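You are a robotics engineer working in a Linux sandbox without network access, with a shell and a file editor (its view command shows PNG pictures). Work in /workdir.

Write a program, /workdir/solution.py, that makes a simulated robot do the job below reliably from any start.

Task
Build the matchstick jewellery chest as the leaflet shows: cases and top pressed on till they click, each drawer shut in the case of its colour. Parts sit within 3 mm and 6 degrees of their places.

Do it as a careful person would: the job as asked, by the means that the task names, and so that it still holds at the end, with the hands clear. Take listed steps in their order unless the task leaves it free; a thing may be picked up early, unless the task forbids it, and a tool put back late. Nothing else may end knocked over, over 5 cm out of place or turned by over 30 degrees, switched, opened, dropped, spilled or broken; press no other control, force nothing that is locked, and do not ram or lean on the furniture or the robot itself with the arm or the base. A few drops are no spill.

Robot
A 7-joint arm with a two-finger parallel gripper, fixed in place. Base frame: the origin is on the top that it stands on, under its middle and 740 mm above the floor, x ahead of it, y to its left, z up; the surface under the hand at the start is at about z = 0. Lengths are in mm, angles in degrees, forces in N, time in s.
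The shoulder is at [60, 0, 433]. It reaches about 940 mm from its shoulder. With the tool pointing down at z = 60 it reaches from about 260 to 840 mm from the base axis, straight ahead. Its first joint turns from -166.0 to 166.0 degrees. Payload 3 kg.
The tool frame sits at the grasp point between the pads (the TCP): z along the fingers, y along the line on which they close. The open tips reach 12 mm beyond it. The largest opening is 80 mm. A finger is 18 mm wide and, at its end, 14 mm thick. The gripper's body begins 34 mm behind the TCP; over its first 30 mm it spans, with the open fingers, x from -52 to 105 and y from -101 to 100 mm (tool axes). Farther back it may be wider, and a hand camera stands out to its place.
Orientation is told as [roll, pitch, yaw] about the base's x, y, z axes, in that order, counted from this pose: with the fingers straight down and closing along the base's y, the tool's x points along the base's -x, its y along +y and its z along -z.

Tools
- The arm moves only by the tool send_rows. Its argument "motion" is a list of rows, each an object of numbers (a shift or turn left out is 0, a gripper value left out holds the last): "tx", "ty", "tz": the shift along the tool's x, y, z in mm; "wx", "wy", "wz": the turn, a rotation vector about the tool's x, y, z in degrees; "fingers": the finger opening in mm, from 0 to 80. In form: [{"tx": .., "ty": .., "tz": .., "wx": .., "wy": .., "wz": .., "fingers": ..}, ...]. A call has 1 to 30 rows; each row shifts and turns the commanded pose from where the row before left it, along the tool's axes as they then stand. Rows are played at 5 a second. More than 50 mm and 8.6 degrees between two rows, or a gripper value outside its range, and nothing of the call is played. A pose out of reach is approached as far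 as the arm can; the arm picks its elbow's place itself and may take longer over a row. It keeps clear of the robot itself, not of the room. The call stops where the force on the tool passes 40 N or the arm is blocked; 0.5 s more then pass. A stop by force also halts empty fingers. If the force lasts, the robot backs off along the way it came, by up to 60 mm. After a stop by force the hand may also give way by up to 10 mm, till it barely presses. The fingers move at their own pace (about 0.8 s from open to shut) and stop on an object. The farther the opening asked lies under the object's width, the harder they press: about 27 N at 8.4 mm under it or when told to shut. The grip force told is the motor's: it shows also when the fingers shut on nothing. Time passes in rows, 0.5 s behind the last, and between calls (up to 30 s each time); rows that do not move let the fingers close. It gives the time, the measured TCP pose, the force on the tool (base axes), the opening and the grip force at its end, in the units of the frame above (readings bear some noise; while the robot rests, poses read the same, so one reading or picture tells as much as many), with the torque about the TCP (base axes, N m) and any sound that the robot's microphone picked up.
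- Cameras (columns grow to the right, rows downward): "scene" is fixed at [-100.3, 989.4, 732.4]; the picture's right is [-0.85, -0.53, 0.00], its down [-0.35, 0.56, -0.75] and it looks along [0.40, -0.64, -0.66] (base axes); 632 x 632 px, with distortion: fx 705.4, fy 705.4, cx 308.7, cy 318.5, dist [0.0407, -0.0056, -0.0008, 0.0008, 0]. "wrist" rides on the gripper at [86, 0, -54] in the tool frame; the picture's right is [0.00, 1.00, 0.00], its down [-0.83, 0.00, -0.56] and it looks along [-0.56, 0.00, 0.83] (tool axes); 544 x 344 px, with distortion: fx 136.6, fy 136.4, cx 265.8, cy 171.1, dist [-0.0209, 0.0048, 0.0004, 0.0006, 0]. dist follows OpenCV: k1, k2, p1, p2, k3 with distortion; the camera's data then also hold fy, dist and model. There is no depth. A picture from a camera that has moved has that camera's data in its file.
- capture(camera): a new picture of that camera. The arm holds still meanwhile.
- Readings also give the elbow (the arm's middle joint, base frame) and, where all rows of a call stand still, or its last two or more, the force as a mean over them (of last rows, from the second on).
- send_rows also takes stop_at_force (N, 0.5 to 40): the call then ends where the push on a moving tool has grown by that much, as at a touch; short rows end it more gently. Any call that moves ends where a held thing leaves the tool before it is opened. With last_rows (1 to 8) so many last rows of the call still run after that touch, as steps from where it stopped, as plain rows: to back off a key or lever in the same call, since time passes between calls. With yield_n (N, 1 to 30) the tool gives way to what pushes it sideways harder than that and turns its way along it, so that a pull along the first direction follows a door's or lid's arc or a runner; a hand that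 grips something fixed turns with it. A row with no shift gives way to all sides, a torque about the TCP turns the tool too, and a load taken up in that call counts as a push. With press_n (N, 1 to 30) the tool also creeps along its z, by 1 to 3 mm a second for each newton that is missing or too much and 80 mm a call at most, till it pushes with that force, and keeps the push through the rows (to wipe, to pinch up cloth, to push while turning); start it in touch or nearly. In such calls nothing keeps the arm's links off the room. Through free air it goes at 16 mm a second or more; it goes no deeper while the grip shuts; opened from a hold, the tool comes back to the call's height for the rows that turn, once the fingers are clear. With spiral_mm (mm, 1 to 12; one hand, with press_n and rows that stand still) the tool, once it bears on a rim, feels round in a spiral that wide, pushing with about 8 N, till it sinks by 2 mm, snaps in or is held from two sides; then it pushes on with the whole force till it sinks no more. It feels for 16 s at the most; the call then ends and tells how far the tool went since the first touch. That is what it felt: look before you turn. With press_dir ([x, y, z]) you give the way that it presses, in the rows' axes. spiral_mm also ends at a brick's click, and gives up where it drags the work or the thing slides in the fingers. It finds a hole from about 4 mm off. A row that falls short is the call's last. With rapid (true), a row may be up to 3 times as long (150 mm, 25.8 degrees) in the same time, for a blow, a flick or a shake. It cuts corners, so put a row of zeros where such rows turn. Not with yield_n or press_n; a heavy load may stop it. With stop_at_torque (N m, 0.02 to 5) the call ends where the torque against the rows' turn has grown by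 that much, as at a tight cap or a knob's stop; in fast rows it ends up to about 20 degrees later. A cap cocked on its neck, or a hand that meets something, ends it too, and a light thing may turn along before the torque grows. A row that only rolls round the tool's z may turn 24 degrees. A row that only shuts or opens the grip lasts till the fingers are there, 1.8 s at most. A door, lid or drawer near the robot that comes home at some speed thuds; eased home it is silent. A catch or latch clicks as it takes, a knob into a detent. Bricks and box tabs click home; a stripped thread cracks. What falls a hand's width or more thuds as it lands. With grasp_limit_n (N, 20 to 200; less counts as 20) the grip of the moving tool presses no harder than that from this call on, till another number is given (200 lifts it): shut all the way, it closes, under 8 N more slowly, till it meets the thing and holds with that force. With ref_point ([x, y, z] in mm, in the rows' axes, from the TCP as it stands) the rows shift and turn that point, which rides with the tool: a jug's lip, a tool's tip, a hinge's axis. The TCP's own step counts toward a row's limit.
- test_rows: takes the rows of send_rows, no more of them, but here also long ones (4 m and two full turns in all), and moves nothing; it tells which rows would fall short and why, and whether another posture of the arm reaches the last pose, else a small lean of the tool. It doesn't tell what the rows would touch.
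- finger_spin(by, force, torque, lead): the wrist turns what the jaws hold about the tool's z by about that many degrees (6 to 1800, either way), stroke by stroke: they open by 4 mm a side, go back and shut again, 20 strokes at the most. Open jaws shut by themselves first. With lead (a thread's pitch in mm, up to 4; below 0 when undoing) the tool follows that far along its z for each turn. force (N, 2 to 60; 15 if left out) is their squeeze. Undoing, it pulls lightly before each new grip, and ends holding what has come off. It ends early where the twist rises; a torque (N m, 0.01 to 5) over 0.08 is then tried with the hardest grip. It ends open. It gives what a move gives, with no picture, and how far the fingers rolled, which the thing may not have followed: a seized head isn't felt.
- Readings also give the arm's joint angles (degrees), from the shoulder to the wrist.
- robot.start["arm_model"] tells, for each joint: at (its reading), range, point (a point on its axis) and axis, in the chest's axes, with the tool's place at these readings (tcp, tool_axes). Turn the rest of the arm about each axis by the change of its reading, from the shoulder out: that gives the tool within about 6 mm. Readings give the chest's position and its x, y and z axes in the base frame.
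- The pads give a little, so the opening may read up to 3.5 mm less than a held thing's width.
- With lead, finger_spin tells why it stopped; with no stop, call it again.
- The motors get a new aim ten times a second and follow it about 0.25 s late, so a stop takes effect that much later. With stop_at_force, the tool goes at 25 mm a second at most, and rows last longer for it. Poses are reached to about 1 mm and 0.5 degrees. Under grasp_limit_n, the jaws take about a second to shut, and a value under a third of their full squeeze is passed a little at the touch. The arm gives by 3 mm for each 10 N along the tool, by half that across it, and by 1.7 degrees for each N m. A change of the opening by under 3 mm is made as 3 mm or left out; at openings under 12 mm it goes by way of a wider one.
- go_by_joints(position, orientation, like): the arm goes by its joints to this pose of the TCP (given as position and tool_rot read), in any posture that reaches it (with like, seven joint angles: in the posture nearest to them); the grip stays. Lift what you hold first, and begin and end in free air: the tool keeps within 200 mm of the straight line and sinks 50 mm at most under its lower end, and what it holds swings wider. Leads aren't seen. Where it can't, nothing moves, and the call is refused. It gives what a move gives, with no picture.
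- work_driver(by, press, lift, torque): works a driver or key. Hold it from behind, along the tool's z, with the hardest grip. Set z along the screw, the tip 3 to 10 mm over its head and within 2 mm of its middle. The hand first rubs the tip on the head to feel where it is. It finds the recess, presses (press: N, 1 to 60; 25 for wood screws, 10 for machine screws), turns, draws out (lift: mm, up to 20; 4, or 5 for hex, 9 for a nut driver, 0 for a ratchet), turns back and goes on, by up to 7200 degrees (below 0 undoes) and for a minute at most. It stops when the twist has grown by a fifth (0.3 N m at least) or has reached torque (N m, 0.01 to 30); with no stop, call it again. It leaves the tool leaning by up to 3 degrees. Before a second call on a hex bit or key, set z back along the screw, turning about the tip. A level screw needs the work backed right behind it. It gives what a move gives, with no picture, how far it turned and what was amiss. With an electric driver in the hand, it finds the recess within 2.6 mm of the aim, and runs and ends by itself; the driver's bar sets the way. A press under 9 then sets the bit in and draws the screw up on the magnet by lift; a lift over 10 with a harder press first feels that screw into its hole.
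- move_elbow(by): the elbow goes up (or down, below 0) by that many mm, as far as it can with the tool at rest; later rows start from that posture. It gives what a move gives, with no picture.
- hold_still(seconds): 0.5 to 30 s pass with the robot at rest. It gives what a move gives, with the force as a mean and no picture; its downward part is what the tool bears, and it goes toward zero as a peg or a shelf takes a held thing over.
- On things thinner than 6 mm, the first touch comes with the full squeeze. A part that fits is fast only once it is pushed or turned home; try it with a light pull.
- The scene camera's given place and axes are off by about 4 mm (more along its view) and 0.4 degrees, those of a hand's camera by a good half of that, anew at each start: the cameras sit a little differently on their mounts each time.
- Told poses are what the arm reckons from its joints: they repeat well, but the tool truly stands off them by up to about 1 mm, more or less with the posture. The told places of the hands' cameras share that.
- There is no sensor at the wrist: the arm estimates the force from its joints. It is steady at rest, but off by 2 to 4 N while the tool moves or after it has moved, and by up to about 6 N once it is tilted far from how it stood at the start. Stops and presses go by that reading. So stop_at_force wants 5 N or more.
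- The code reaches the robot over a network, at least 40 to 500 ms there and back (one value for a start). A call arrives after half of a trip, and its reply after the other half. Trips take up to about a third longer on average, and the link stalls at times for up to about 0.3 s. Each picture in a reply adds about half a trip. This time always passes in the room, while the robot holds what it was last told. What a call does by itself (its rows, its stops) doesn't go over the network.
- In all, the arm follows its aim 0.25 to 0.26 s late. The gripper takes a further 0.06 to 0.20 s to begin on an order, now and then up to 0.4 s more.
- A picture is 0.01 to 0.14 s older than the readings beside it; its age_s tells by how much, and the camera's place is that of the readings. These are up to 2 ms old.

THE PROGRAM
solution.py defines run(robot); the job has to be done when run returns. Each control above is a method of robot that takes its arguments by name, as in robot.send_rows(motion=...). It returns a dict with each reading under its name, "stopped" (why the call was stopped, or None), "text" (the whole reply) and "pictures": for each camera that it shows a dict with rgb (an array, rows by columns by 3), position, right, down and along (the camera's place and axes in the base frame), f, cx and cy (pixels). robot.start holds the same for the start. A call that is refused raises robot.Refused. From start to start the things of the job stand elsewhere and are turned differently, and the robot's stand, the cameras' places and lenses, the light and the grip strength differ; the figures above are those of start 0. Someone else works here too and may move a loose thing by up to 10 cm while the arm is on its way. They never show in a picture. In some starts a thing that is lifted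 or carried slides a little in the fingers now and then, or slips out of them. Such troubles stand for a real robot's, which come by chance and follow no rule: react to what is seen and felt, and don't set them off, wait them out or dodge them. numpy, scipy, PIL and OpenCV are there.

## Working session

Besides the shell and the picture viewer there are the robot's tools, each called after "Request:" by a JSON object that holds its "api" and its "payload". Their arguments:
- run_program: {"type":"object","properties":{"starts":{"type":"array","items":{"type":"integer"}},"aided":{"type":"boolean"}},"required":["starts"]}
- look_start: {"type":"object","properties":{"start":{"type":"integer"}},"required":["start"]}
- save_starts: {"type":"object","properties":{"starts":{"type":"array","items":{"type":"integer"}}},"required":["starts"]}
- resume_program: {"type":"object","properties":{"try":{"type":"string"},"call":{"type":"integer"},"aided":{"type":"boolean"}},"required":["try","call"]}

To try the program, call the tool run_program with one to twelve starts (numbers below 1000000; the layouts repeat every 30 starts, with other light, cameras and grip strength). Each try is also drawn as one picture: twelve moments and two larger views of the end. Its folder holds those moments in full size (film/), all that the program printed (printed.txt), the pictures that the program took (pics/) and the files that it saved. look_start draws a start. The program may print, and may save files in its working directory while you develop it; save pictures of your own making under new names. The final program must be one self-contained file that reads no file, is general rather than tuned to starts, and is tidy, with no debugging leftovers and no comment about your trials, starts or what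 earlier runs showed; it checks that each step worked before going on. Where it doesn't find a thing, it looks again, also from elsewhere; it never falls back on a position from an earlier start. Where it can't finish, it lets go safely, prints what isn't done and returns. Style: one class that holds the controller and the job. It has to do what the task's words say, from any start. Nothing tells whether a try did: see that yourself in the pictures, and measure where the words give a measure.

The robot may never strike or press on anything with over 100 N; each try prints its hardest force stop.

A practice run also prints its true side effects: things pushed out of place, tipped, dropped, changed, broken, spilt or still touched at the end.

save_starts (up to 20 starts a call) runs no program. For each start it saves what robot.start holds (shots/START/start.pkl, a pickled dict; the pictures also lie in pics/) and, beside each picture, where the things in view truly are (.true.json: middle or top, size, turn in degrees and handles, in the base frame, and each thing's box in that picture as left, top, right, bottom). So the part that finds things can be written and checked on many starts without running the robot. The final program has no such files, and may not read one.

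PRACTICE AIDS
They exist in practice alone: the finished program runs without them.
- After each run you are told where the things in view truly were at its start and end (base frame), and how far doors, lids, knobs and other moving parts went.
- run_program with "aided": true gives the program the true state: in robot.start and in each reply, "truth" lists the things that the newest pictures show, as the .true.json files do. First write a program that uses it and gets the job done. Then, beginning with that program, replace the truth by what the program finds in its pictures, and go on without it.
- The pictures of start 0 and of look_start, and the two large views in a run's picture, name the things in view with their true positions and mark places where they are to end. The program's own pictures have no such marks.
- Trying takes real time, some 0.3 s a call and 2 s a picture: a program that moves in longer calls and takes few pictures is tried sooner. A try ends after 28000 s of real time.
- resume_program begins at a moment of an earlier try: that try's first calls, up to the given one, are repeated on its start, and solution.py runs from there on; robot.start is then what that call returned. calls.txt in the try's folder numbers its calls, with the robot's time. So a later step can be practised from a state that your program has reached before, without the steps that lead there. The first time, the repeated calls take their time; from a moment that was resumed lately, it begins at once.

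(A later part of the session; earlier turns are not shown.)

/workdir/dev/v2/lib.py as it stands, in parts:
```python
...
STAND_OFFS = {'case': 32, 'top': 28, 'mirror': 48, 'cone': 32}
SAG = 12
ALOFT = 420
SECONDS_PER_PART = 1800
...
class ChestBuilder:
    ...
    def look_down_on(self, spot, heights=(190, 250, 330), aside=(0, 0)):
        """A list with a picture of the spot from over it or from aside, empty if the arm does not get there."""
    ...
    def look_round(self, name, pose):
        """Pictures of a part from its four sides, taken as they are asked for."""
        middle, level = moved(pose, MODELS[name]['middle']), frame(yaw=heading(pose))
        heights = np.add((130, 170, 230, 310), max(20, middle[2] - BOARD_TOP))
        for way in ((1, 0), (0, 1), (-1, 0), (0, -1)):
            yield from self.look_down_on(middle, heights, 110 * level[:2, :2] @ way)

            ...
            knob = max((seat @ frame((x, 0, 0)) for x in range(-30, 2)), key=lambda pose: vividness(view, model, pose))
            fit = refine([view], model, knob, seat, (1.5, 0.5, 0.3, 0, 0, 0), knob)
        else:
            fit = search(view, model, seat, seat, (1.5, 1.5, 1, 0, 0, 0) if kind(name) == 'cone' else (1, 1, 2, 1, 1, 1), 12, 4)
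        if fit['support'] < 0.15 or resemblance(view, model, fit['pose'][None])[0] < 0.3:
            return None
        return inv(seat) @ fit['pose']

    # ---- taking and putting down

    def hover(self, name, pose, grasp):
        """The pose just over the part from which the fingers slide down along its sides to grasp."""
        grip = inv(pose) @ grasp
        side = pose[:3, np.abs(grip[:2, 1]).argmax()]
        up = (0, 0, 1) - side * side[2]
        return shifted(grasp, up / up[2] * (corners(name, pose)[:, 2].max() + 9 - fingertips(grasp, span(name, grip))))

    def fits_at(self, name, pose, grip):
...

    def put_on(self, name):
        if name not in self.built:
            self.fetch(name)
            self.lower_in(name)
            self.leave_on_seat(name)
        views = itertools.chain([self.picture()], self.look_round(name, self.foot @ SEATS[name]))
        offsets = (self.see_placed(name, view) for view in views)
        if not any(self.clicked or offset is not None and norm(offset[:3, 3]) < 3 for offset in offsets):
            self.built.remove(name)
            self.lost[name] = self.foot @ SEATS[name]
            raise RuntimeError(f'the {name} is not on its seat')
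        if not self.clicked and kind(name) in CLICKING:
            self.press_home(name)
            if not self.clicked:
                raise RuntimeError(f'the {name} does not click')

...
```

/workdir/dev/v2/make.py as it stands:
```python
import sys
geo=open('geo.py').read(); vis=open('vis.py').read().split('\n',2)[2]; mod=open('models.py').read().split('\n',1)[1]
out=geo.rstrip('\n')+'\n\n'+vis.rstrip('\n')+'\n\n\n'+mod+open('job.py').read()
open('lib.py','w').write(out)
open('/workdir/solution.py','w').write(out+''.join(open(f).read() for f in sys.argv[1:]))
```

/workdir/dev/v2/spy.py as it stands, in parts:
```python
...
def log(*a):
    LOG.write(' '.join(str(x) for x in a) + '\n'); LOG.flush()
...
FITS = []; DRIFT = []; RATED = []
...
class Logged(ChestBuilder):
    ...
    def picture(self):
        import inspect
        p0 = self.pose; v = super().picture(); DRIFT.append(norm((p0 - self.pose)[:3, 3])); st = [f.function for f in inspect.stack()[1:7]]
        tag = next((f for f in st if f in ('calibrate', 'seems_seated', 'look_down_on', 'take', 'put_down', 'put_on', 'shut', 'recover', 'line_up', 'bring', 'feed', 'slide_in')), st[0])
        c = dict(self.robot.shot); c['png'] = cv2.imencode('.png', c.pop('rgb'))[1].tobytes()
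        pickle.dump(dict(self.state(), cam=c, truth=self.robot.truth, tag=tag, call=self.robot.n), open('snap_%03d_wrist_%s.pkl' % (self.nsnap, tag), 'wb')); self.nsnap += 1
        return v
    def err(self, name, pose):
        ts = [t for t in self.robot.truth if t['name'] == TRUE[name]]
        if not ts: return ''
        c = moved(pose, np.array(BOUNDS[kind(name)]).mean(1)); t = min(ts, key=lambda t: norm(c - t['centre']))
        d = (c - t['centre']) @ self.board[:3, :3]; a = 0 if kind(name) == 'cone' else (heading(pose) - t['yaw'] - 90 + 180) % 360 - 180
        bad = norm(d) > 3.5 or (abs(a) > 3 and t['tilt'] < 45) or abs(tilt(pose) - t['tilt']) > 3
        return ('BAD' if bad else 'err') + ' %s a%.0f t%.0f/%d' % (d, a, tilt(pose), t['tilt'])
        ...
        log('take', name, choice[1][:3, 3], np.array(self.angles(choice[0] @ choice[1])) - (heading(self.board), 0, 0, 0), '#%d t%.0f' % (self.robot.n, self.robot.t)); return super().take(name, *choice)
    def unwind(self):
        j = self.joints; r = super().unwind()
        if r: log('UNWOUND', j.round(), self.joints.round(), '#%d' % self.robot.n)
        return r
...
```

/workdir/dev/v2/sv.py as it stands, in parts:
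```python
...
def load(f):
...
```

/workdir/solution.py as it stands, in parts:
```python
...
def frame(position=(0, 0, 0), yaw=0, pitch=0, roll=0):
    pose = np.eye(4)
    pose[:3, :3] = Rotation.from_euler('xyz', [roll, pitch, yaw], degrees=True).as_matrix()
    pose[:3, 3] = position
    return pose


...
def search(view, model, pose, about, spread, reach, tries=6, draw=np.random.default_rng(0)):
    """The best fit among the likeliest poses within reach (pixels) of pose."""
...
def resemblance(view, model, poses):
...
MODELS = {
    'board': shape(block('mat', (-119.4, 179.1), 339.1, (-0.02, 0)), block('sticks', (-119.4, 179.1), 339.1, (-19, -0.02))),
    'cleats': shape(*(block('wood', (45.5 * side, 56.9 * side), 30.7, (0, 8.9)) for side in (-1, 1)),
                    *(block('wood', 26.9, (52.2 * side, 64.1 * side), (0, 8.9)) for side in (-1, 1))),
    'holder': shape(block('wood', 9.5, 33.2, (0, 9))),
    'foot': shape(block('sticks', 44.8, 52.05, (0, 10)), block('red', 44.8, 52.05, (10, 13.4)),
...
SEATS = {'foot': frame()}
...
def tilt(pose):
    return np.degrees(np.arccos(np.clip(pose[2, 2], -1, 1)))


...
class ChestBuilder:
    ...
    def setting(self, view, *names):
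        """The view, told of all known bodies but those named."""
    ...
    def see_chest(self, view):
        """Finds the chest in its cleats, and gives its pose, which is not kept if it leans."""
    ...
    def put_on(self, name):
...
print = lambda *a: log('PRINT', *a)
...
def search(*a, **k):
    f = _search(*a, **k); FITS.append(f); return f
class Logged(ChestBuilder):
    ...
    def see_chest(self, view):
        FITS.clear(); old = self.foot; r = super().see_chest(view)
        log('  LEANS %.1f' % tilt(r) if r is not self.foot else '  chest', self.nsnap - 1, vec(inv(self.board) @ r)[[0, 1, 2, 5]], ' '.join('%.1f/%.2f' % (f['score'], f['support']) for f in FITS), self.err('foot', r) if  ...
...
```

```bash
cd /workdir/runs/048_start1069; cut -c1-170 log.txt; cd /workdir/dev/v2; python sv.py 48 1069 "(0,1,2,3,4,5)" 3 1.6 1 "(130,40,400,270)"
```

```text
  chest 118 [-0.9  0.5 -0.1  0.6] 2.4/0.32 1.7/0.33 
PLACED mirror 118 [-1.8 -0.  -3.3  0.  -1.1 -0.1] BAD [ 2.6  0.3 -1. ] a-0 t0/7 #2 t1687
  #3 test would fall short: row 5, 6, 7, 8, 9, 10, 11, 12, 13 (row 5: joint 2, 5 at its end (1 is at the shoul
UNWOUND [  1.  97.  63. 143. 162. 148. -77.] [ 51.  -4.   6. 125.   0.  59.  57.] #5
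  chest 119 [0.1 0.4 0.  0.4] 26.7/0.27 30.3/0.29 
PLACED mirror 119 [-1.6  0.   2.4 -0.5 -2.3  0.5] BAD [ 3.5  0.2 -0.9] a-1 t0/7 #9 t1706
take left cone [-1.5  0.  18. ] [120.4  40.    0.   31.1] #9 t1706
 hover 120 left cone 1.48/0.60 err [-0.1 -0.1 -1.3] a0 t0/0
  held 121  left cone [ 0.3 -0.   0.   0. ] 0.9/0.39 1.0/0.45 1.4/0.56 1.4/0.55 1.4/0.56 err [ 0.1 -0.4 -0.8] a0 t0/0
  chest 121 [0.3 0.1 0.1 0.5] 3.4/0.24 3.7/0.24 
  held 122  left cone [ 0.1 -0.   0.  -0. ] 1.2/0.47 1.3/0.47 1.4/0.55 1.4/0.54 err [ 0.1 -0.3 -1.1] a0 t0/0
  chest 122 [-0.1 -0.1  0.1  0.5] 6.2/0.29 6.2/0.29 
  pushed False [-0.6  1.   0.2] 10N
  pushed False [-0.6  1.   0.2] 10N
  chest 123 [ 0.1 -0.   0.   0.4] 3.7/0.23 3.9/0.24 
PLACED left cone 123 [-0.6  0.1  0.1  0.   0.   0. ] err [ 0.7 -0.4 -1.2] a0 t0/0 #45 t1767
take right cone [-1.5  0.  18. ] [112.5  40.    0.   29.6] #45 t1767
 hover 124 right cone 1.60/0.66 err [-0.  -0.3 -1.3] a0 t0/0
  held 125  right cone [ 0.2 -0.   0.  -0. ] 0.2/0.21 1.2/0.46 1.8/0.45 1.9/0.47 1.9/0.45 BAD [ 1.7 -0.2 -0.1] a0 t0/4
  chest 125 [0.5 0.5 0.1 1.1] 3.1/0.24 4.0/0.28 
  held 126  right cone [ 0.2  0.   0.  -0. ] 0.3/0.25 1.2/0.47 1.7/0.46 1.8/0.44 1.8/0.44 BAD [ 0.7  0.1 -0.2] a0 t0/4
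  chest 126 [ 0.   0.6 -0.1  0.8] 5.5/0.31 5.2/0.29 
  pushed False [-0.5  0.   1. ] 9N
  pushed False [-0.5  0.   1. ] 9N
  chest 127 [-0.   0.7  0.   0.7] 3.8/0.24 3.5/0.23 
PLACED right cone 127 [-0.5 -0.2  0.1  0.   0.   0. ] err [ 0.1  0.2 -1.3] a0 t0/0 #81 t1827
BUILT
```

View /workdir/tmp/a.png

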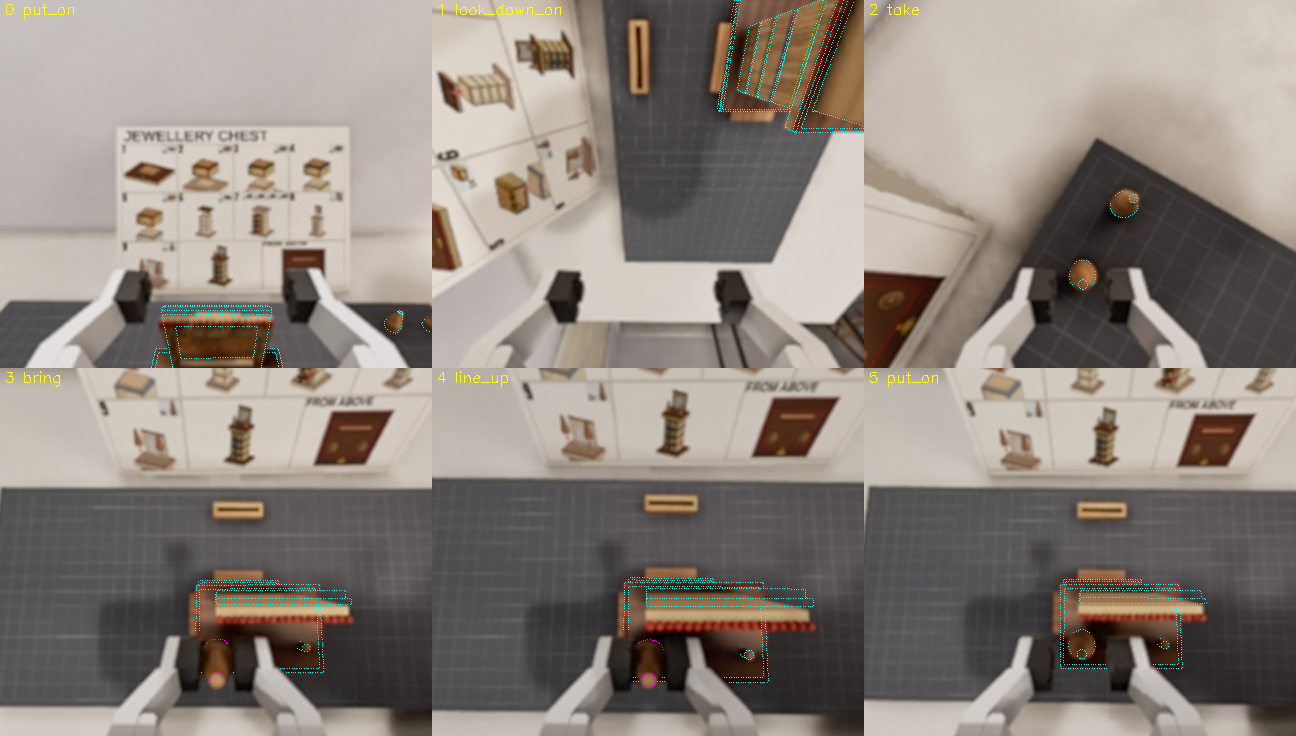

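```bash
cd /workdir/dev/v2; export OMP_NUM_THREADS=1; python make.py; cp /workdir/dev/solution_044.py /workdir/solution.py; cat > t53.py <<'E'
from sv import *
np.set_printoptions(suppress=True,precision=1,linewidth=200)
fs=sorted(glob.glob('/workdir/runs/04[1-8]_*/snap_*put_on.pkl'))+sorted(glob.glob('/workdir/runs/048_*/snap_00[134]*.pkl'))
for f in fs:
    s=pickle.load(open(f,'rb'))
    if 'mirror' not in s['built'] or (s['built'][-1]!='mirror' and '048' not in f): continue
    t=[t for t in s['truth'] if 'mirror' in t['name']]
    b,v,s=load(f); seat=b.see_chest(v)@SEATS['mirror']; w=b.setting(v,'mirror'); out=[]
    for lean in (0,-7,7):
        st=seat@frame(pitch=lean); fit=search(w,MODELS['mirror'],st,st,(1,1,2,1,1,1),12,4); o=inv(seat)@fit['pose']
        out.append('%5.1f/%.2f/%.2f z%4.1f t%.0f'%(fit['score'],fit['support'],resemblance(w,MODELS['mirror'],fit['pose'][None])[0],o[2,3],tilt(o)))
    print(f[14:27],f.split('snap_')[1][:3],'true',t and t[0]['tilt'],' | '.join(out))
E
python t53.py
```

```text
041_start1026 131 true 0  11.5/0.43/0.47 z-0.2 t0 |   8.7/0.35/0.49 z 4.4 t5 |   8.7/0.37/0.47 z-4.6 t5
041_start1026 148 true 7   9.4/0.34/0.50 z-4.9 t1 |  10.8/0.34/0.51 z-0.6 t7 |   3.8/0.23/0.31 z-5.3 t5
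041_start1028 263 true 0  12.1/0.49/0.37 z 0.1 t0 |   4.0/0.27/0.37 z-2.2 t5 |   6.7/0.35/0.37 z 0.8 t5
041_start1028 278 true 0  16.5/0.59/0.50 z 1.1 t0 |   2.8/0.19/0.34 z 0.3 t6 |  20.2/0.41/0.31 z-1.5 t6
041_start242/ 078 true 0  17.5/0.54/0.47 z 0.6 t1 |   2.2/0.20/0.29 z 0.8 t6 |  14.6/0.47/0.34 z-0.6 t7
041_start242/ 082 true 0  29.5/0.49/0.50 z 0.2 t0 |  16.2/0.33/0.33 z 1.1 t5 |   7.0/0.24/0.33 z 7.4 t5
042_start203/ 077 true 0  12.8/0.45/0.46 z-0.2 t0 |  10.5/0.39/0.47 z 4.0 t5 |   4.0/0.24/0.27 z-0.9 t6
042_start209/ 078 true 3  11.2/0.41/0.47 z-2.1 t2 |  13.0/0.45/0.47 z 1.7 t6 |   5.4/0.29/0.31 z-3.7 t6
042_start212/ 092 true 0   9.7/0.38/0.49 z-0.2 t0 |   6.5/0.30/0.48 z 3.9 t4 |   2.5/0.22/0.31 z-1.5 t7
042_start220/ 092 true 0   8.6/0.35/0.47 z-0.3 t0 |   6.2/0.29/0.47 z 4.3 t4 |   0.5/0.16/0.34 z-1.9 t7
042_start223/ 092 true 0  15.2/0.52/0.47 z-0.5 t1 |  13.2/0.46/0.47 z 3.7 t5 |   3.4/0.23/0.27 z-0.5 t7
042_start224/ 106 true 0  12.1/0.43/0.46 z 0.1 t0 |   8.6/0.34/0.46 z 4.2 t5 |   8.6/0.36/0.46 z-4.0 t5
042_start228/ 076 true 0  20.9/0.64/0.47 z-0.4 t1 |  17.7/0.56/0.46 z 3.5 t4 |   5.8/0.30/0.29 z-0.8 t7
042_start229/ 102 true 0  13.3/0.46/0.46 z-0.3 t1 |  10.6/0.40/0.48 z 3.8 t5 |   6.5/0.32/0.34 z-1.7 t7
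043_start1021 109 true 0  13.2/0.46/0.47 z-0.1 t1 |  10.3/0.39/0.47 z 4.1 t4 |   5.8/0.30/0.29 z-0.5 t7
043_start1026 094 true 0   9.8/0.42/0.42 z 0.4 t1 |   1.3/0.23/0.37 z-0.0 t7 |   7.0/0.33/0.31 z-0.3 t6
043_start1028 222 true 0  13.3/0.47/0.45 z 0.9 t0 |  11.7/0.44/0.43 z-3.4 t6 |   3.5/0.23/0.43 z 3.5 t5
043_start242/ 074 true 0  17.7/0.60/0.48 z-0.2 t0 |   4.9/0.37/0.35 z 0.0 t6 |   7.7/0.34/0.26 z-0.7 t6
043_start249/ 102 true 0  10.9/0.70/0.69 z-0.4 t0 |   3.5/0.32/0.33 z-1.3 t5 |   1.0/0.20/0.41 z-0.5 t5
043_start255/ 231 true 0  14.3/0.72/0.74 z-0.2 t0 |  11.3/0.60/0.76 z 0.7 t5 |  14.9/0.62/0.72 z-0.5 t5
047_start1053 106 true 0   8.6/0.61/0.43 z 0.6 t0 |   3.3/0.24/0.37 z-0.8 t5 |  14.4/0.51/0.37 z-0.1 t6
047_start1060 118 true 0  10.2/0.39/0.47 z 0.2 t0 |   7.2/0.31/0.47 z 4.5 t4 |   5.6/0.28/0.47 z-4.1 t5
047_start1061 092 true 0  16.1/0.55/0.47 z-0.6 t1 |  14.2/0.49/0.47 z 3.7 t5 |   3.9/0.25/0.28 z-1.6 t7
047_start1062 096 true 0  13.2/0.46/0.46 z 0.2 t0 |   9.8/0.37/0.46 z 4.6 t4 |   6.5/0.32/0.28 z-1.2 t7
047_start1069 118 true 7   5.1/0.26/0.45 z-3.5 t1 |   3.6/0.23/0.40 z 1.4 t6 |   2.1/0.20/0.27 z-2.8 t7
047_start1081 078 true 0  17.4/0.57/0.47 z-0.1 t1 |  15.4/0.51/0.47 z 4.1 t4 |   6.0/0.31/0.27 z-0.1 t7
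048_start1069 118 true 7   5.3/0.27/0.45 z-3.3 t1 |   3.4/0.22/0.41 z 1.5 t6 |   2.6/0.21/0.27 z-2.7 t7
048_start1069 123 true 7   3.8/0.33/0.37 z-0.7 t1 |  15.3/0.50/0.44 z 1.2 t7 |   5.1/0.26/0.37 z-0.7 t5
048_start1069 127 true 7   7.2/0.37/0.37 z 0.3 t2 |  13.0/0.45/0.48 z 0.7 t7 |   4.0/0.24/0.35 z-0.6 t5
```

```bash
cd /workdir/dev/v2; export OMP_NUM_THREADS=1; python - <<'E'
s=open('job.py').read()
def rep(a,b):
    global s
    assert s.count(a)==1,a
    s=s.replace(a,b)
rep('''    # ---- taking and putting down
''','''    def see_lean(self, view):
        """The mirror's pose if a picture from above shows that it leans in its slot, else None."""
        seat = self.see_chest(view) @ SEATS['mirror']
        view, spread = self.setting(view, 'mirror'), (0.7, 0.7, 0.5, 0.5, 1, 0.5)
        poses = [seat @ frame(pitch=lean) for lean in (0, -SLOT_PLAY, SLOT_PLAY)]
        upright, *leaning = (search(view, MODELS['mirror'], pose, pose, spread, 5, 2) for pose in poses)
        fit = max(leaning, key=score)
        return fit['pose'] if fit['score'] > 1.3 * upright['score'] + 1 and fit['support'] > upright['support'] else None

    # ---- taking and putting down
''')
rep('''        views = itertools.chain([self.picture()], self.look_round(name, self.foot @ SEATS[name]))
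''','''        views = itertools.chain([self.picture()], self.look_round(name, self.foot @ SEATS[name]))
        if name == 'mirror':
            self.check_upright()
''')
rep('''    def put_on(self, name):
''','''    def check_upright(self):
        """A mirror that leans counts as loose, to be set in again."""
        for view in self.look_down_on((self.foot @ SEATS['mirror'])[:3, 3], (320, 360)):
            pose = self.see_lean(view)
            if pose is not None:
                self.built.remove('mirror')
                self.loose['mirror'] = pose
                raise RuntimeError('the mirror leans in its slot')

    def put_on(self, name):
''')
rep("SAG = 12\n","SLOT_PLAY = 7\nSAG = 12\n")
open('job.py','w').write(s)
s=open('spy.py').read()
if 'def see_lean' not in s:
    s=s.replace("    def unwind(self):","    def see_lean(self, view):\n        r = super().see_lean(view); log('LEAN?', self.nsnap - 1, r is not None and self.err('mirror', r), ' '.join('%.1f/%.2f' % (f['score'], f['support']) for f in FITS[-3:]), self.err('mirror', self.foot @ SEATS['mirror'])); return r\n    def unwind(self):")
open('spy.py','w').write(s)
E
python make.py spy.py res.py; cat > t54.py <<'E'
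import lib
from sv import *
np.set_printoptions(suppress=True,precision=1,linewidth=200)
F=[]; S=lib.search
def sr(*a): F.append(S(*a)); return F[-1]
lib.search=sr
for f in sorted(glob.glob('/workdir/runs/04[2378]_*/snap_*put_on.pkl')):
    s=pickle.load(open(f,'rb'))
    if s['built'][-1]!='left cone': continue
    t=[t for t in s['truth'] if 'mirror' in t['name']]
    b,v,s=load(f); r=b.see_lean(v)
    print(f[14:27],f.split('snap_')[1][:3],'true',t and t[0]['tilt'],r is not None,' '.join('%.1f/%.2f'%(x['score'],x['support']) for x in F[-3:]))
E
python t54.py
```

```text
042_start203/ 083 true 0 False 13.8/0.45 9.9/0.36 9.4/0.37
042_start209/ 084 true 0 False 13.6/0.43 8.8/0.33 2.5/0.26
042_start212/ 098 true 0 True 6.9/0.48 -4.0/0.06 16.1/0.51
042_start220/ 098 true 0 False 9.2/0.59 -3.4/0.07 12.6/0.43
042_start223/ 098 true 0 False 19.6/0.60 12.0/0.41 10.0/0.39
042_start224/ 112 true 0 False 15.1/0.48 10.4/0.37 2.7/0.27
042_start228/ 082 true 0 False 24.6/0.67 15.7/0.48 9.6/0.40
042_start229/ 108 true 0 False 21.0/0.60 12.7/0.42 8.9/0.36
043_start1021 113 true 0 False 20.1/0.59 13.9/0.45 10.4/0.45
043_start1026 131 true 0 False 9.8/0.39 -1.3/0.12 2.7/0.23
043_start1028 232 true 0 False 8.3/0.54 -0.6/0.14 15.0/0.47
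043_start242/ 078 true 0 False 10.5/0.63 8.5/0.41 14.5/0.45
043_start249/ 106 true 0 False 19.2/0.58 12.9/0.43 11.0/0.42
043_start255/ 235 true 0 False 18.0/0.54 11.4/0.40 12.2/0.47
047_start1053 110 true 0 False 8.1/0.54 -3.3/0.07 16.4/0.51
047_start1060 123 true 0 False 13.7/0.44 10.7/0.38 7.4/0.39
047_start1061 097 true 0 False 21.6/0.64 11.7/0.41 9.0/0.37
047_start1062 100 true 0 False 9.6/0.61 1.0/0.17 14.9/0.47
047_start1081 082 true 0 False 15.3/0.48 8.9/0.34 4.2/0.30
048_start1069 123 true 7 True 4.0/0.34 14.7/0.49 4.9/0.26
```

Request:
{"api": "resume_program", "payload": {"try": "047_start1069", "call": 806, "aided": true}}

```text
start 1069: the program ran to its end; ended at 1907 s after 138 calls; force stops 0; side effects: none; picture: runs/049_start1069/film.png
truly, at the start (base frame, mm): red little drawer middle [328.0, 180.0, 36.0], turned -90.0 degrees; green little drawer middle [228.0, 280.0, 36.0], turned -90.0 degrees; blue little drawer middle [228.0, 180.0, 36.0], turned -90.0 degrees; yellow little drawer middle [328.0, 280.0, 36.0], turned -90.0 degrees; little mirror middle [429.0, 425.0, 60.0], turned -90.0 degrees; ring cone middle [425.0, 175.0, 45.0], turned -90.0 degrees; ring cone middle [425.0, 120.0, 45.0], turned -90.0 degrees; red drawer case middle [237.0, 705.0, 44.0], turned -90.0 degrees; green drawer case middle [367.0, 585.0, 44.0], turned -90.0 degrees; blue drawer case middle [237.0, 585.0, 44.0], turned -90.0 degrees; yellow drawer case middle [367.0, 705.0, 44.0], turned -90.0 degrees; chest top middle [425.0, 265.0, 40.0], turned -90.0 degrees; chest foot middle [287.0, 425.0, 36.0], turned -90.0 degrees; drawer work board middle [317.0, 425.0, 19.0], turned -90.0 degrees; jewellery chest leaflet middle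 [597.0, 398.0, 133.0], turned -89.0 degrees
truly, at the end (base frame, mm): red little drawer middle [279.0, 426.0, 58.0], turned -90.0 degrees; green little drawer middle [279.0, 425.0, 88.0], turned -90.0 degrees; blue little drawer middle [278.0, 426.0, 118.0], turned -89.0 degrees; yellow little drawer middle [278.0, 425.0, 148.0], turned -89.0 degrees; little mirror middle [306.0, 425.0, 202.0], turned -90.0 degrees; ring cone middle [275.0, 452.0, 194.0], turned -29.0 degrees; ring cone middle [276.0, 398.0, 194.0], turned -21.0 degrees; red drawer case middle [287.0, 425.0, 58.0], turned -90.0 degrees; green drawer case middle [287.0, 425.0, 88.0], turned -90.0 degrees; blue drawer case middle [287.0, 425.0, 118.0], turned -89.0 degrees; yellow drawer case middle [287.0, 425.0, 148.0], turned -90.0 degrees; chest top middle [287.0, 425.0, 174.0], turned -90.0 degrees; chest foot middle [287.0, 425.0, 36.0], turned -90.0 degrees; drawer work board middle [317.0, 425.0, 19.0], turned -90.0 degrees; jewellery chest leaflet middle [597.0, 398.0, 133.0], turned -89.0 degrees
```

```bash
cd /workdir; ls; ls dev dev/v2; ls runs | tail -20; wc -l dev/v2/*.py solution.py dev/solution_044.py
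```

```text
dev
pics
runs
shots
solution.py
start0
tmp
dev:
base.py
cam.py
data.py
e1.py
e2.py
e3.py
e4.py
e5.py
e6.py
e7.py
e8.py
kin.py
lg.sh
logs.sh
mont.py
rect.py
solution_044.py
v1
v2
view.py
zoom.py

dev/v2:
b2.py
bundle.py
common.py
crops.py
dims.json
dims_old.json
dry.py
dry2.py
dry3.py
dry4.py
exp1.py
exp2.py
exp3.py
exp4.py
exp5.py
geo.py
ik.py
job.py
job_028.py
job_031.py
job_034.py
job_036.py
job_037.py
job_038.py
job_039.py
job_040.py
job_041.py
job_046.py
lib.py
lib_old.py
lib_prev.py
make.py
mem.py
mkres.py
models.py
models_040.py
models_param.py
only_survey.py
pv.py
res.py
res_state.py
resid.pkl
rp.py
spy.py
state.pkl
state2.pkl
sv.py
t1.py
t10.py
t11.py
t12.py
t13.py
t14.py
t15.py
t16.py
t17.py
t2.py
t20.py
t21.py
t22.py
t23.py
t24.py
t25.py
t26.py
t27.py
t28.py
t29.py
t3.py
t30.py
t31.py
t32.py
t33.py
t34.py
t35.py
t36.py
t37.py
t38.py
t39.py
t4.py
t40.py
t41.py
t42.py
t43.py
t44.py
t5.py
t50.py
t51.py
t52.py
t53.py
t54.py
t6.py
t7.py
t8.py
t9.py
tb.py
tb2.py
th.py
th2.py
tk.py
tl.py
tm.py
tp.py
ts.py
ts2.py
ts3.py
ts4.py
vis.py
vis_034.py
vis_036.py
vis_037.py
vis_040.py
045_start1048
045_start1049
046_start1050
046_start1051
046_start1052
046_start1053
046_start1054
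046_start1055
046_start1056
046_start1057
046_start1058
046_start1059
047_start1053
047_start1060
047_start1061
047_start1062
047_start1069
047_start1081
048_start1069
049_start1069
    102 dev/v2/b2.py
     99 dev/v2/bundle.py
     31 dev/v2/common.py
     14 dev/v2/crops.py
    128 dev/v2/dry.py
     15 dev/v2/dry2.py
      9 dev/v2/dry3.py
     14 dev/v2/dry4.py
     24 dev/v2/exp1.py
     22 dev/v2/exp2.py
     26 dev/v2/exp3.py
     22 dev/v2/exp4.py
     22 dev/v2/exp5.py
     84 dev/v2/geo.py
     30 dev/v2/ik.py
   1157 dev/v2/job.py
    778 dev/v2/job_028.py
    806 dev/v2/job_031.py
    874 dev/v2/job_034.py
    953 dev/v2/job_036.py
    998 dev/v2/job_037.py
   1044 dev/v2/job_038.py
   1060 dev/v2/job_039.py
   1072 dev/v2/job_040.py
   1087 dev/v2/job_041.py
   1116 dev/v2/job_046.py
   1684 dev/v2/lib.py
   1575 dev/v2/lib_old.py
   1590 dev/v2/lib_prev.py
      5 dev/v2/make.py
      9 dev/v2/mem.py
     16 dev/v2/mkres.py
     48 dev/v2/models.py
     47 dev/v2/models_040.py
     47 dev/v2/models_param.py
      9 dev/v2/only_survey.py
     15 dev/v2/pv.py
     10 dev/v2/res.py
      7 dev/v2/res_state.py
     27 dev/v2/rp.py
    105 dev/v2/spy.py
     34 dev/v2/sv.py
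     14 dev/v2/t1.py
     19 dev/v2/t10.py
     13 dev/v2/t11.py
     19 dev/v2/t12.py
     10 dev/v2/t13.py
     16 dev/v2/t14.py
     22 dev/v2/t15.py
     15 dev/v2/t16.py
     17 dev/v2/t17.py
     12 dev/v2/t2.py
     11 dev/v2/t20.py
      8 dev/v2/t21.py
     24 dev/v2/t22.py
     11 dev/v2/t23.py
      9 dev/v2/t24.py
     14 dev/v2/t25.py
     16 dev/v2/t26.py
      9 dev/v2/t27.py
      8 dev/v2/t28.py
     21 dev/v2/t29.py
     13 dev/v2/t3.py
     13 dev/v2/t30.py
     29 dev/v2/t31.py
     19 dev/v2/t32.py
     11 dev/v2/t33.py
     49 dev/v2/t34.py
     16 dev/v2/t35.py
     17 dev/v2/t36.py
      9 dev/v2/t37.py
     14 dev/v2/t38.py
     16 dev/v2/t39.py
     26 dev/v2/t4.py
     39 dev/v2/t40.py
     11 dev/v2/t41.py
     16 dev/v2/t42.py
     23 dev/v2/t43.py
     11 dev/v2/t44.py
     18 dev/v2/t5.py
     15 dev/v2/t50.py
     14 dev/v2/t51.py
     33 dev/v2/t52.py
     12 dev/v2/t53.py
     12 dev/v2/t54.py
     18 dev/v2/t6.py
     20 dev/v2/t7.py
     31 dev/v2/t8.py
     15 dev/v2/t9.py
     28 dev/v2/tb.py
     14 dev/v2/tb2.py
     30 dev/v2/th.py
     18 dev/v2/th2.py
     16 dev/v2/tk.py
     14 dev/v2/tl.py
     16 dev/v2/tm.py
      9 dev/v2/tp.py
     25 dev/v2/ts.py
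     27 dev/v2/ts2.py
      9 dev/v2/ts3.py
     15 dev/v2/ts4.py
    397 dev/v2/vis.py
    343 dev/v2/vis_034.py
    374 dev/v2/vis_036.py
    370 dev/v2/vis_037.py
    372 dev/v2/vis_040.py
   1799 solution.py
   1643 dev/solution_044.py
  23142 total
```

```bash
cd /workdir; ls runs/049_start1069; cat runs/049_start1069/printed.txt | head -50; grep -n "LEAN" runs/049_start1069/log.txt; wc -l runs/049_start1069/log.txt
```

```text
calls.txt
film
film.png
log.txt
pics
printed.txt
snap_118_wrist_put_on.pkl
snap_119_wrist_look_down_on.pkl
snap_120_wrist_take.pkl
snap_121_wrist_take.pkl
snap_122_wrist_bring.pkl
snap_123_wrist_line_up.pkl
snap_124_wrist_put_on.pkl
snap_125_wrist_look_down_on.pkl
snap_126_wrist_take.pkl
snap_127_wrist_bring.pkl
snap_128_wrist_line_up.pkl
snap_129_wrist_put_on.pkl
snap_130_wrist_take.pkl
snap_131_wrist_bring.pkl
snap_132_wrist_line_up.pkl
snap_133_wrist_line_up.pkl
snap_134_wrist_put_on.pkl
solution.py
4:LEAN? 119 err [-0.4 -0.3 -1.1] a-0 t7/7 3.8/0.35 9.6/0.40 5.0/0.28 BAD [ 3.1 -0.1 -0.9] a-0 t0/7
15:LEAN? 125 False 5.6/0.45 -1.1/0.12 11.0/0.43 err [ 0.2 -0.5 -0.8] a0 t0/0
41 runs/049_start1069/log.txt
```

```bash
cd /workdir; cat runs/049_start1069/log.txt | cut -c1-220; cat dev/v2/t54.py; cat dev/v2/make.py
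```

```text
  #3 test would fall short: row 2, 3, 4, 5, 6, 7, 8, 9, 10, 11 (row 2: joint 2, 5 at its end (1 is at the shou
UNWOUND [  1.  97.  63. 143. 162. 148. -77.] [ 53.  -4.   4. 126.   0.  59.  57.] #5
  chest 119 [-0.4  0.   0.   0.5] 7.8/0.30 8.3/0.31 
LEAN? 119 err [-0.4 -0.3 -1.1] a-0 t7/7 3.8/0.35 9.6/0.40 5.0/0.28 BAD [ 3.1 -0.1 -0.9] a-0 t0/7
PRINT Trouble: the mirror leans in its slot.
take mirror [ 0.  0. 42.] [  0.6   8.4   0.  101.8] #12 t1710
 hover 120 mirror 0.87/0.42 err [ 0.9  0.3 -1.3] a-1 t8/7
  held 122 same mirror [0.1 0.1 0.2 0.7] 21.7/0.50 err [ 0.4  0.2 -0.7] a-1 t1/1
  chest 122 [ 0.2 -0.1 -0.   0.3] 10.6/0.24 12.3/0.27 
  held 123 same mirror [-0.  -0.  -0.   0.3] 15.9/0.41 err [ 1.4 -0.1 -0.7] a-1 t0/1
  chest 123 [ 0.2 -0.1 -0.   0.3] 5.2/0.18 5.4/0.18 
  pushed False [ 0.4 -0.1 -0.6] 7N
  pushed False [ 0.4 -0.1 -0.6] 7N
  chest 125 [-0.2 -0.3  0.1  0.4] 8.2/0.31 9.0/0.32 
LEAN? 125 False 5.6/0.45 -1.1/0.12 11.0/0.43 err [ 0.2 -0.5 -0.8] a0 t0/0
  chest 125 [ 0.8 -0.1  0.1  0.4] 7.5/0.23 6.4/0.21 
PLACED mirror 125 [-0.7 -0.2 -0.4 -0.1 -0.5  0.1] err [ 1.4 -0.3 -0.9] a0 t0/0 #50 t1760
take left cone [-1.5  0.  18. ] [120.4  40.    0.   31.1] #50 t1760
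 hover 126 left cone 1.48/0.57 err [-0.2  0.1 -1.3] a0 t0/0
  held 127  left cone [ 0.1  0.   0.  -0. ] 1.2/0.48 1.2/0.49 1.4/0.50 1.3/0.53 err [-0.2 -0.6 -1.5] a0 t0/0
  chest 127 [-0.3 -0.1  0.1  0.5] 4.0/0.25 4.5/0.26 
  held 128  left cone [ 0.  0.  0. -0.] 1.4/0.54 1.4/0.54 1.4/0.56 1.4/0.55 err [-0.4  0.4 -1. ] a0 t0/0
  chest 128 [-0.6 -0.   0.1  0.6] 7.1/0.33 8.8/0.39 
  pushed False [-0.1  0.6  0.1] 7N
  pushed False [-0.1  0.6  0.1] 7N
  chest 129 [-1.1 -0.   0.   0.5] 6.8/0.30 7.7/0.32 
PLACED left cone 129 [-0.1  0.1  0.  -0.   0.  -0. ] err [-0.5 -0.4 -1.3] a0 t0/0 #87 t1826
take right cone [-1.5  0.  18. ] [112.5  40.    0.   29.6] #87 t1826
 hover 130 right cone 1.52/0.59 err [-0.1  0.1 -1.3] a0 t0/0
  held 131  right cone [ 0. -0.  0.  0.] 1.5/0.59 1.6/0.60 1.7/0.63 1.6/0.62 err [-0.6 -0.4 -0.8] a0 t0/0
  chest 131 [-0.3  0.4  0.   0.5] 9.5/0.41 9.4/0.41 
  held 132  right cone [-0.  0.  0.  0.] 1.8/0.66 1.8/0.67 1.8/0.68 1.9/0.68 err [-0.1 -0.5 -1.1] a0 t0/0
  chest 132 [-0.1  0.4  0.   0.6] 6.0/0.32 8.9/0.40 
  pushed False [-0.5  0.7  8. ] 12N
  held 133  right cone [-0.  0.  0.  0.] 1.8/0.67 1.8/0.67 1.9/0.69 1.9/0.69 err [-0.4 -0.4 -0.4] a0 t0/0
  chest 133 [0.1 0.3 0.1 0.6] 5.7/0.33 6.3/0.35 
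  pushed False [-0.5  0.4  0.1] 11N
  pushed False [-0.5  0.4  0.1] 11N
  chest 134 [0.  1.1 0.1 0.7] 5.1/0.29 5.9/0.31 
PLACED right cone 134 [-0.8 -0.6  0.1  0.  -0.   0. ] err [ 0.2  0.7 -1.2] a0 t0/0 #138 t1907
BUILT
import lib
from sv import *
np.set_printoptions(suppress=True,precision=1,linewidth=200)
F=[]; S=lib.search
def sr(*a): F.append(S(*a)); return F[-1]
lib.search=sr
for f in sorted(glob.glob('/workdir/runs/04[2378]_*/snap_*put_on.pkl')):
    s=pickle.load(open(f,'rb'))
    if s['built'][-1]!='left cone': continue
    t=[t for t in s['truth'] if 'mirror' in t['name']]
    b,v,s=load(f); r=b.see_lean(v)
    print(f[14:27],f.split('snap_')[1][:3],'true',t and t[0]['tilt'],r is not None,' '.join('%.1f/%.2f'%(x['score'],x['support']) for x in F[-3:]))
import sys
geo=open('geo.py').read(); vis=open('vis.py').read().split('\n',2)[2]; mod=open('models.py').read().split('\n',1)[1]
out=geo.rstrip('\n')+'\n\n'+vis.rstrip('\n')+'\n\n\n'+mod+open('job.py').read()
open('lib.py','w').write(out)
open('/workdir/solution.py','w').write(out+''.join(open(f).read() for f in sys.argv[1:]))
```

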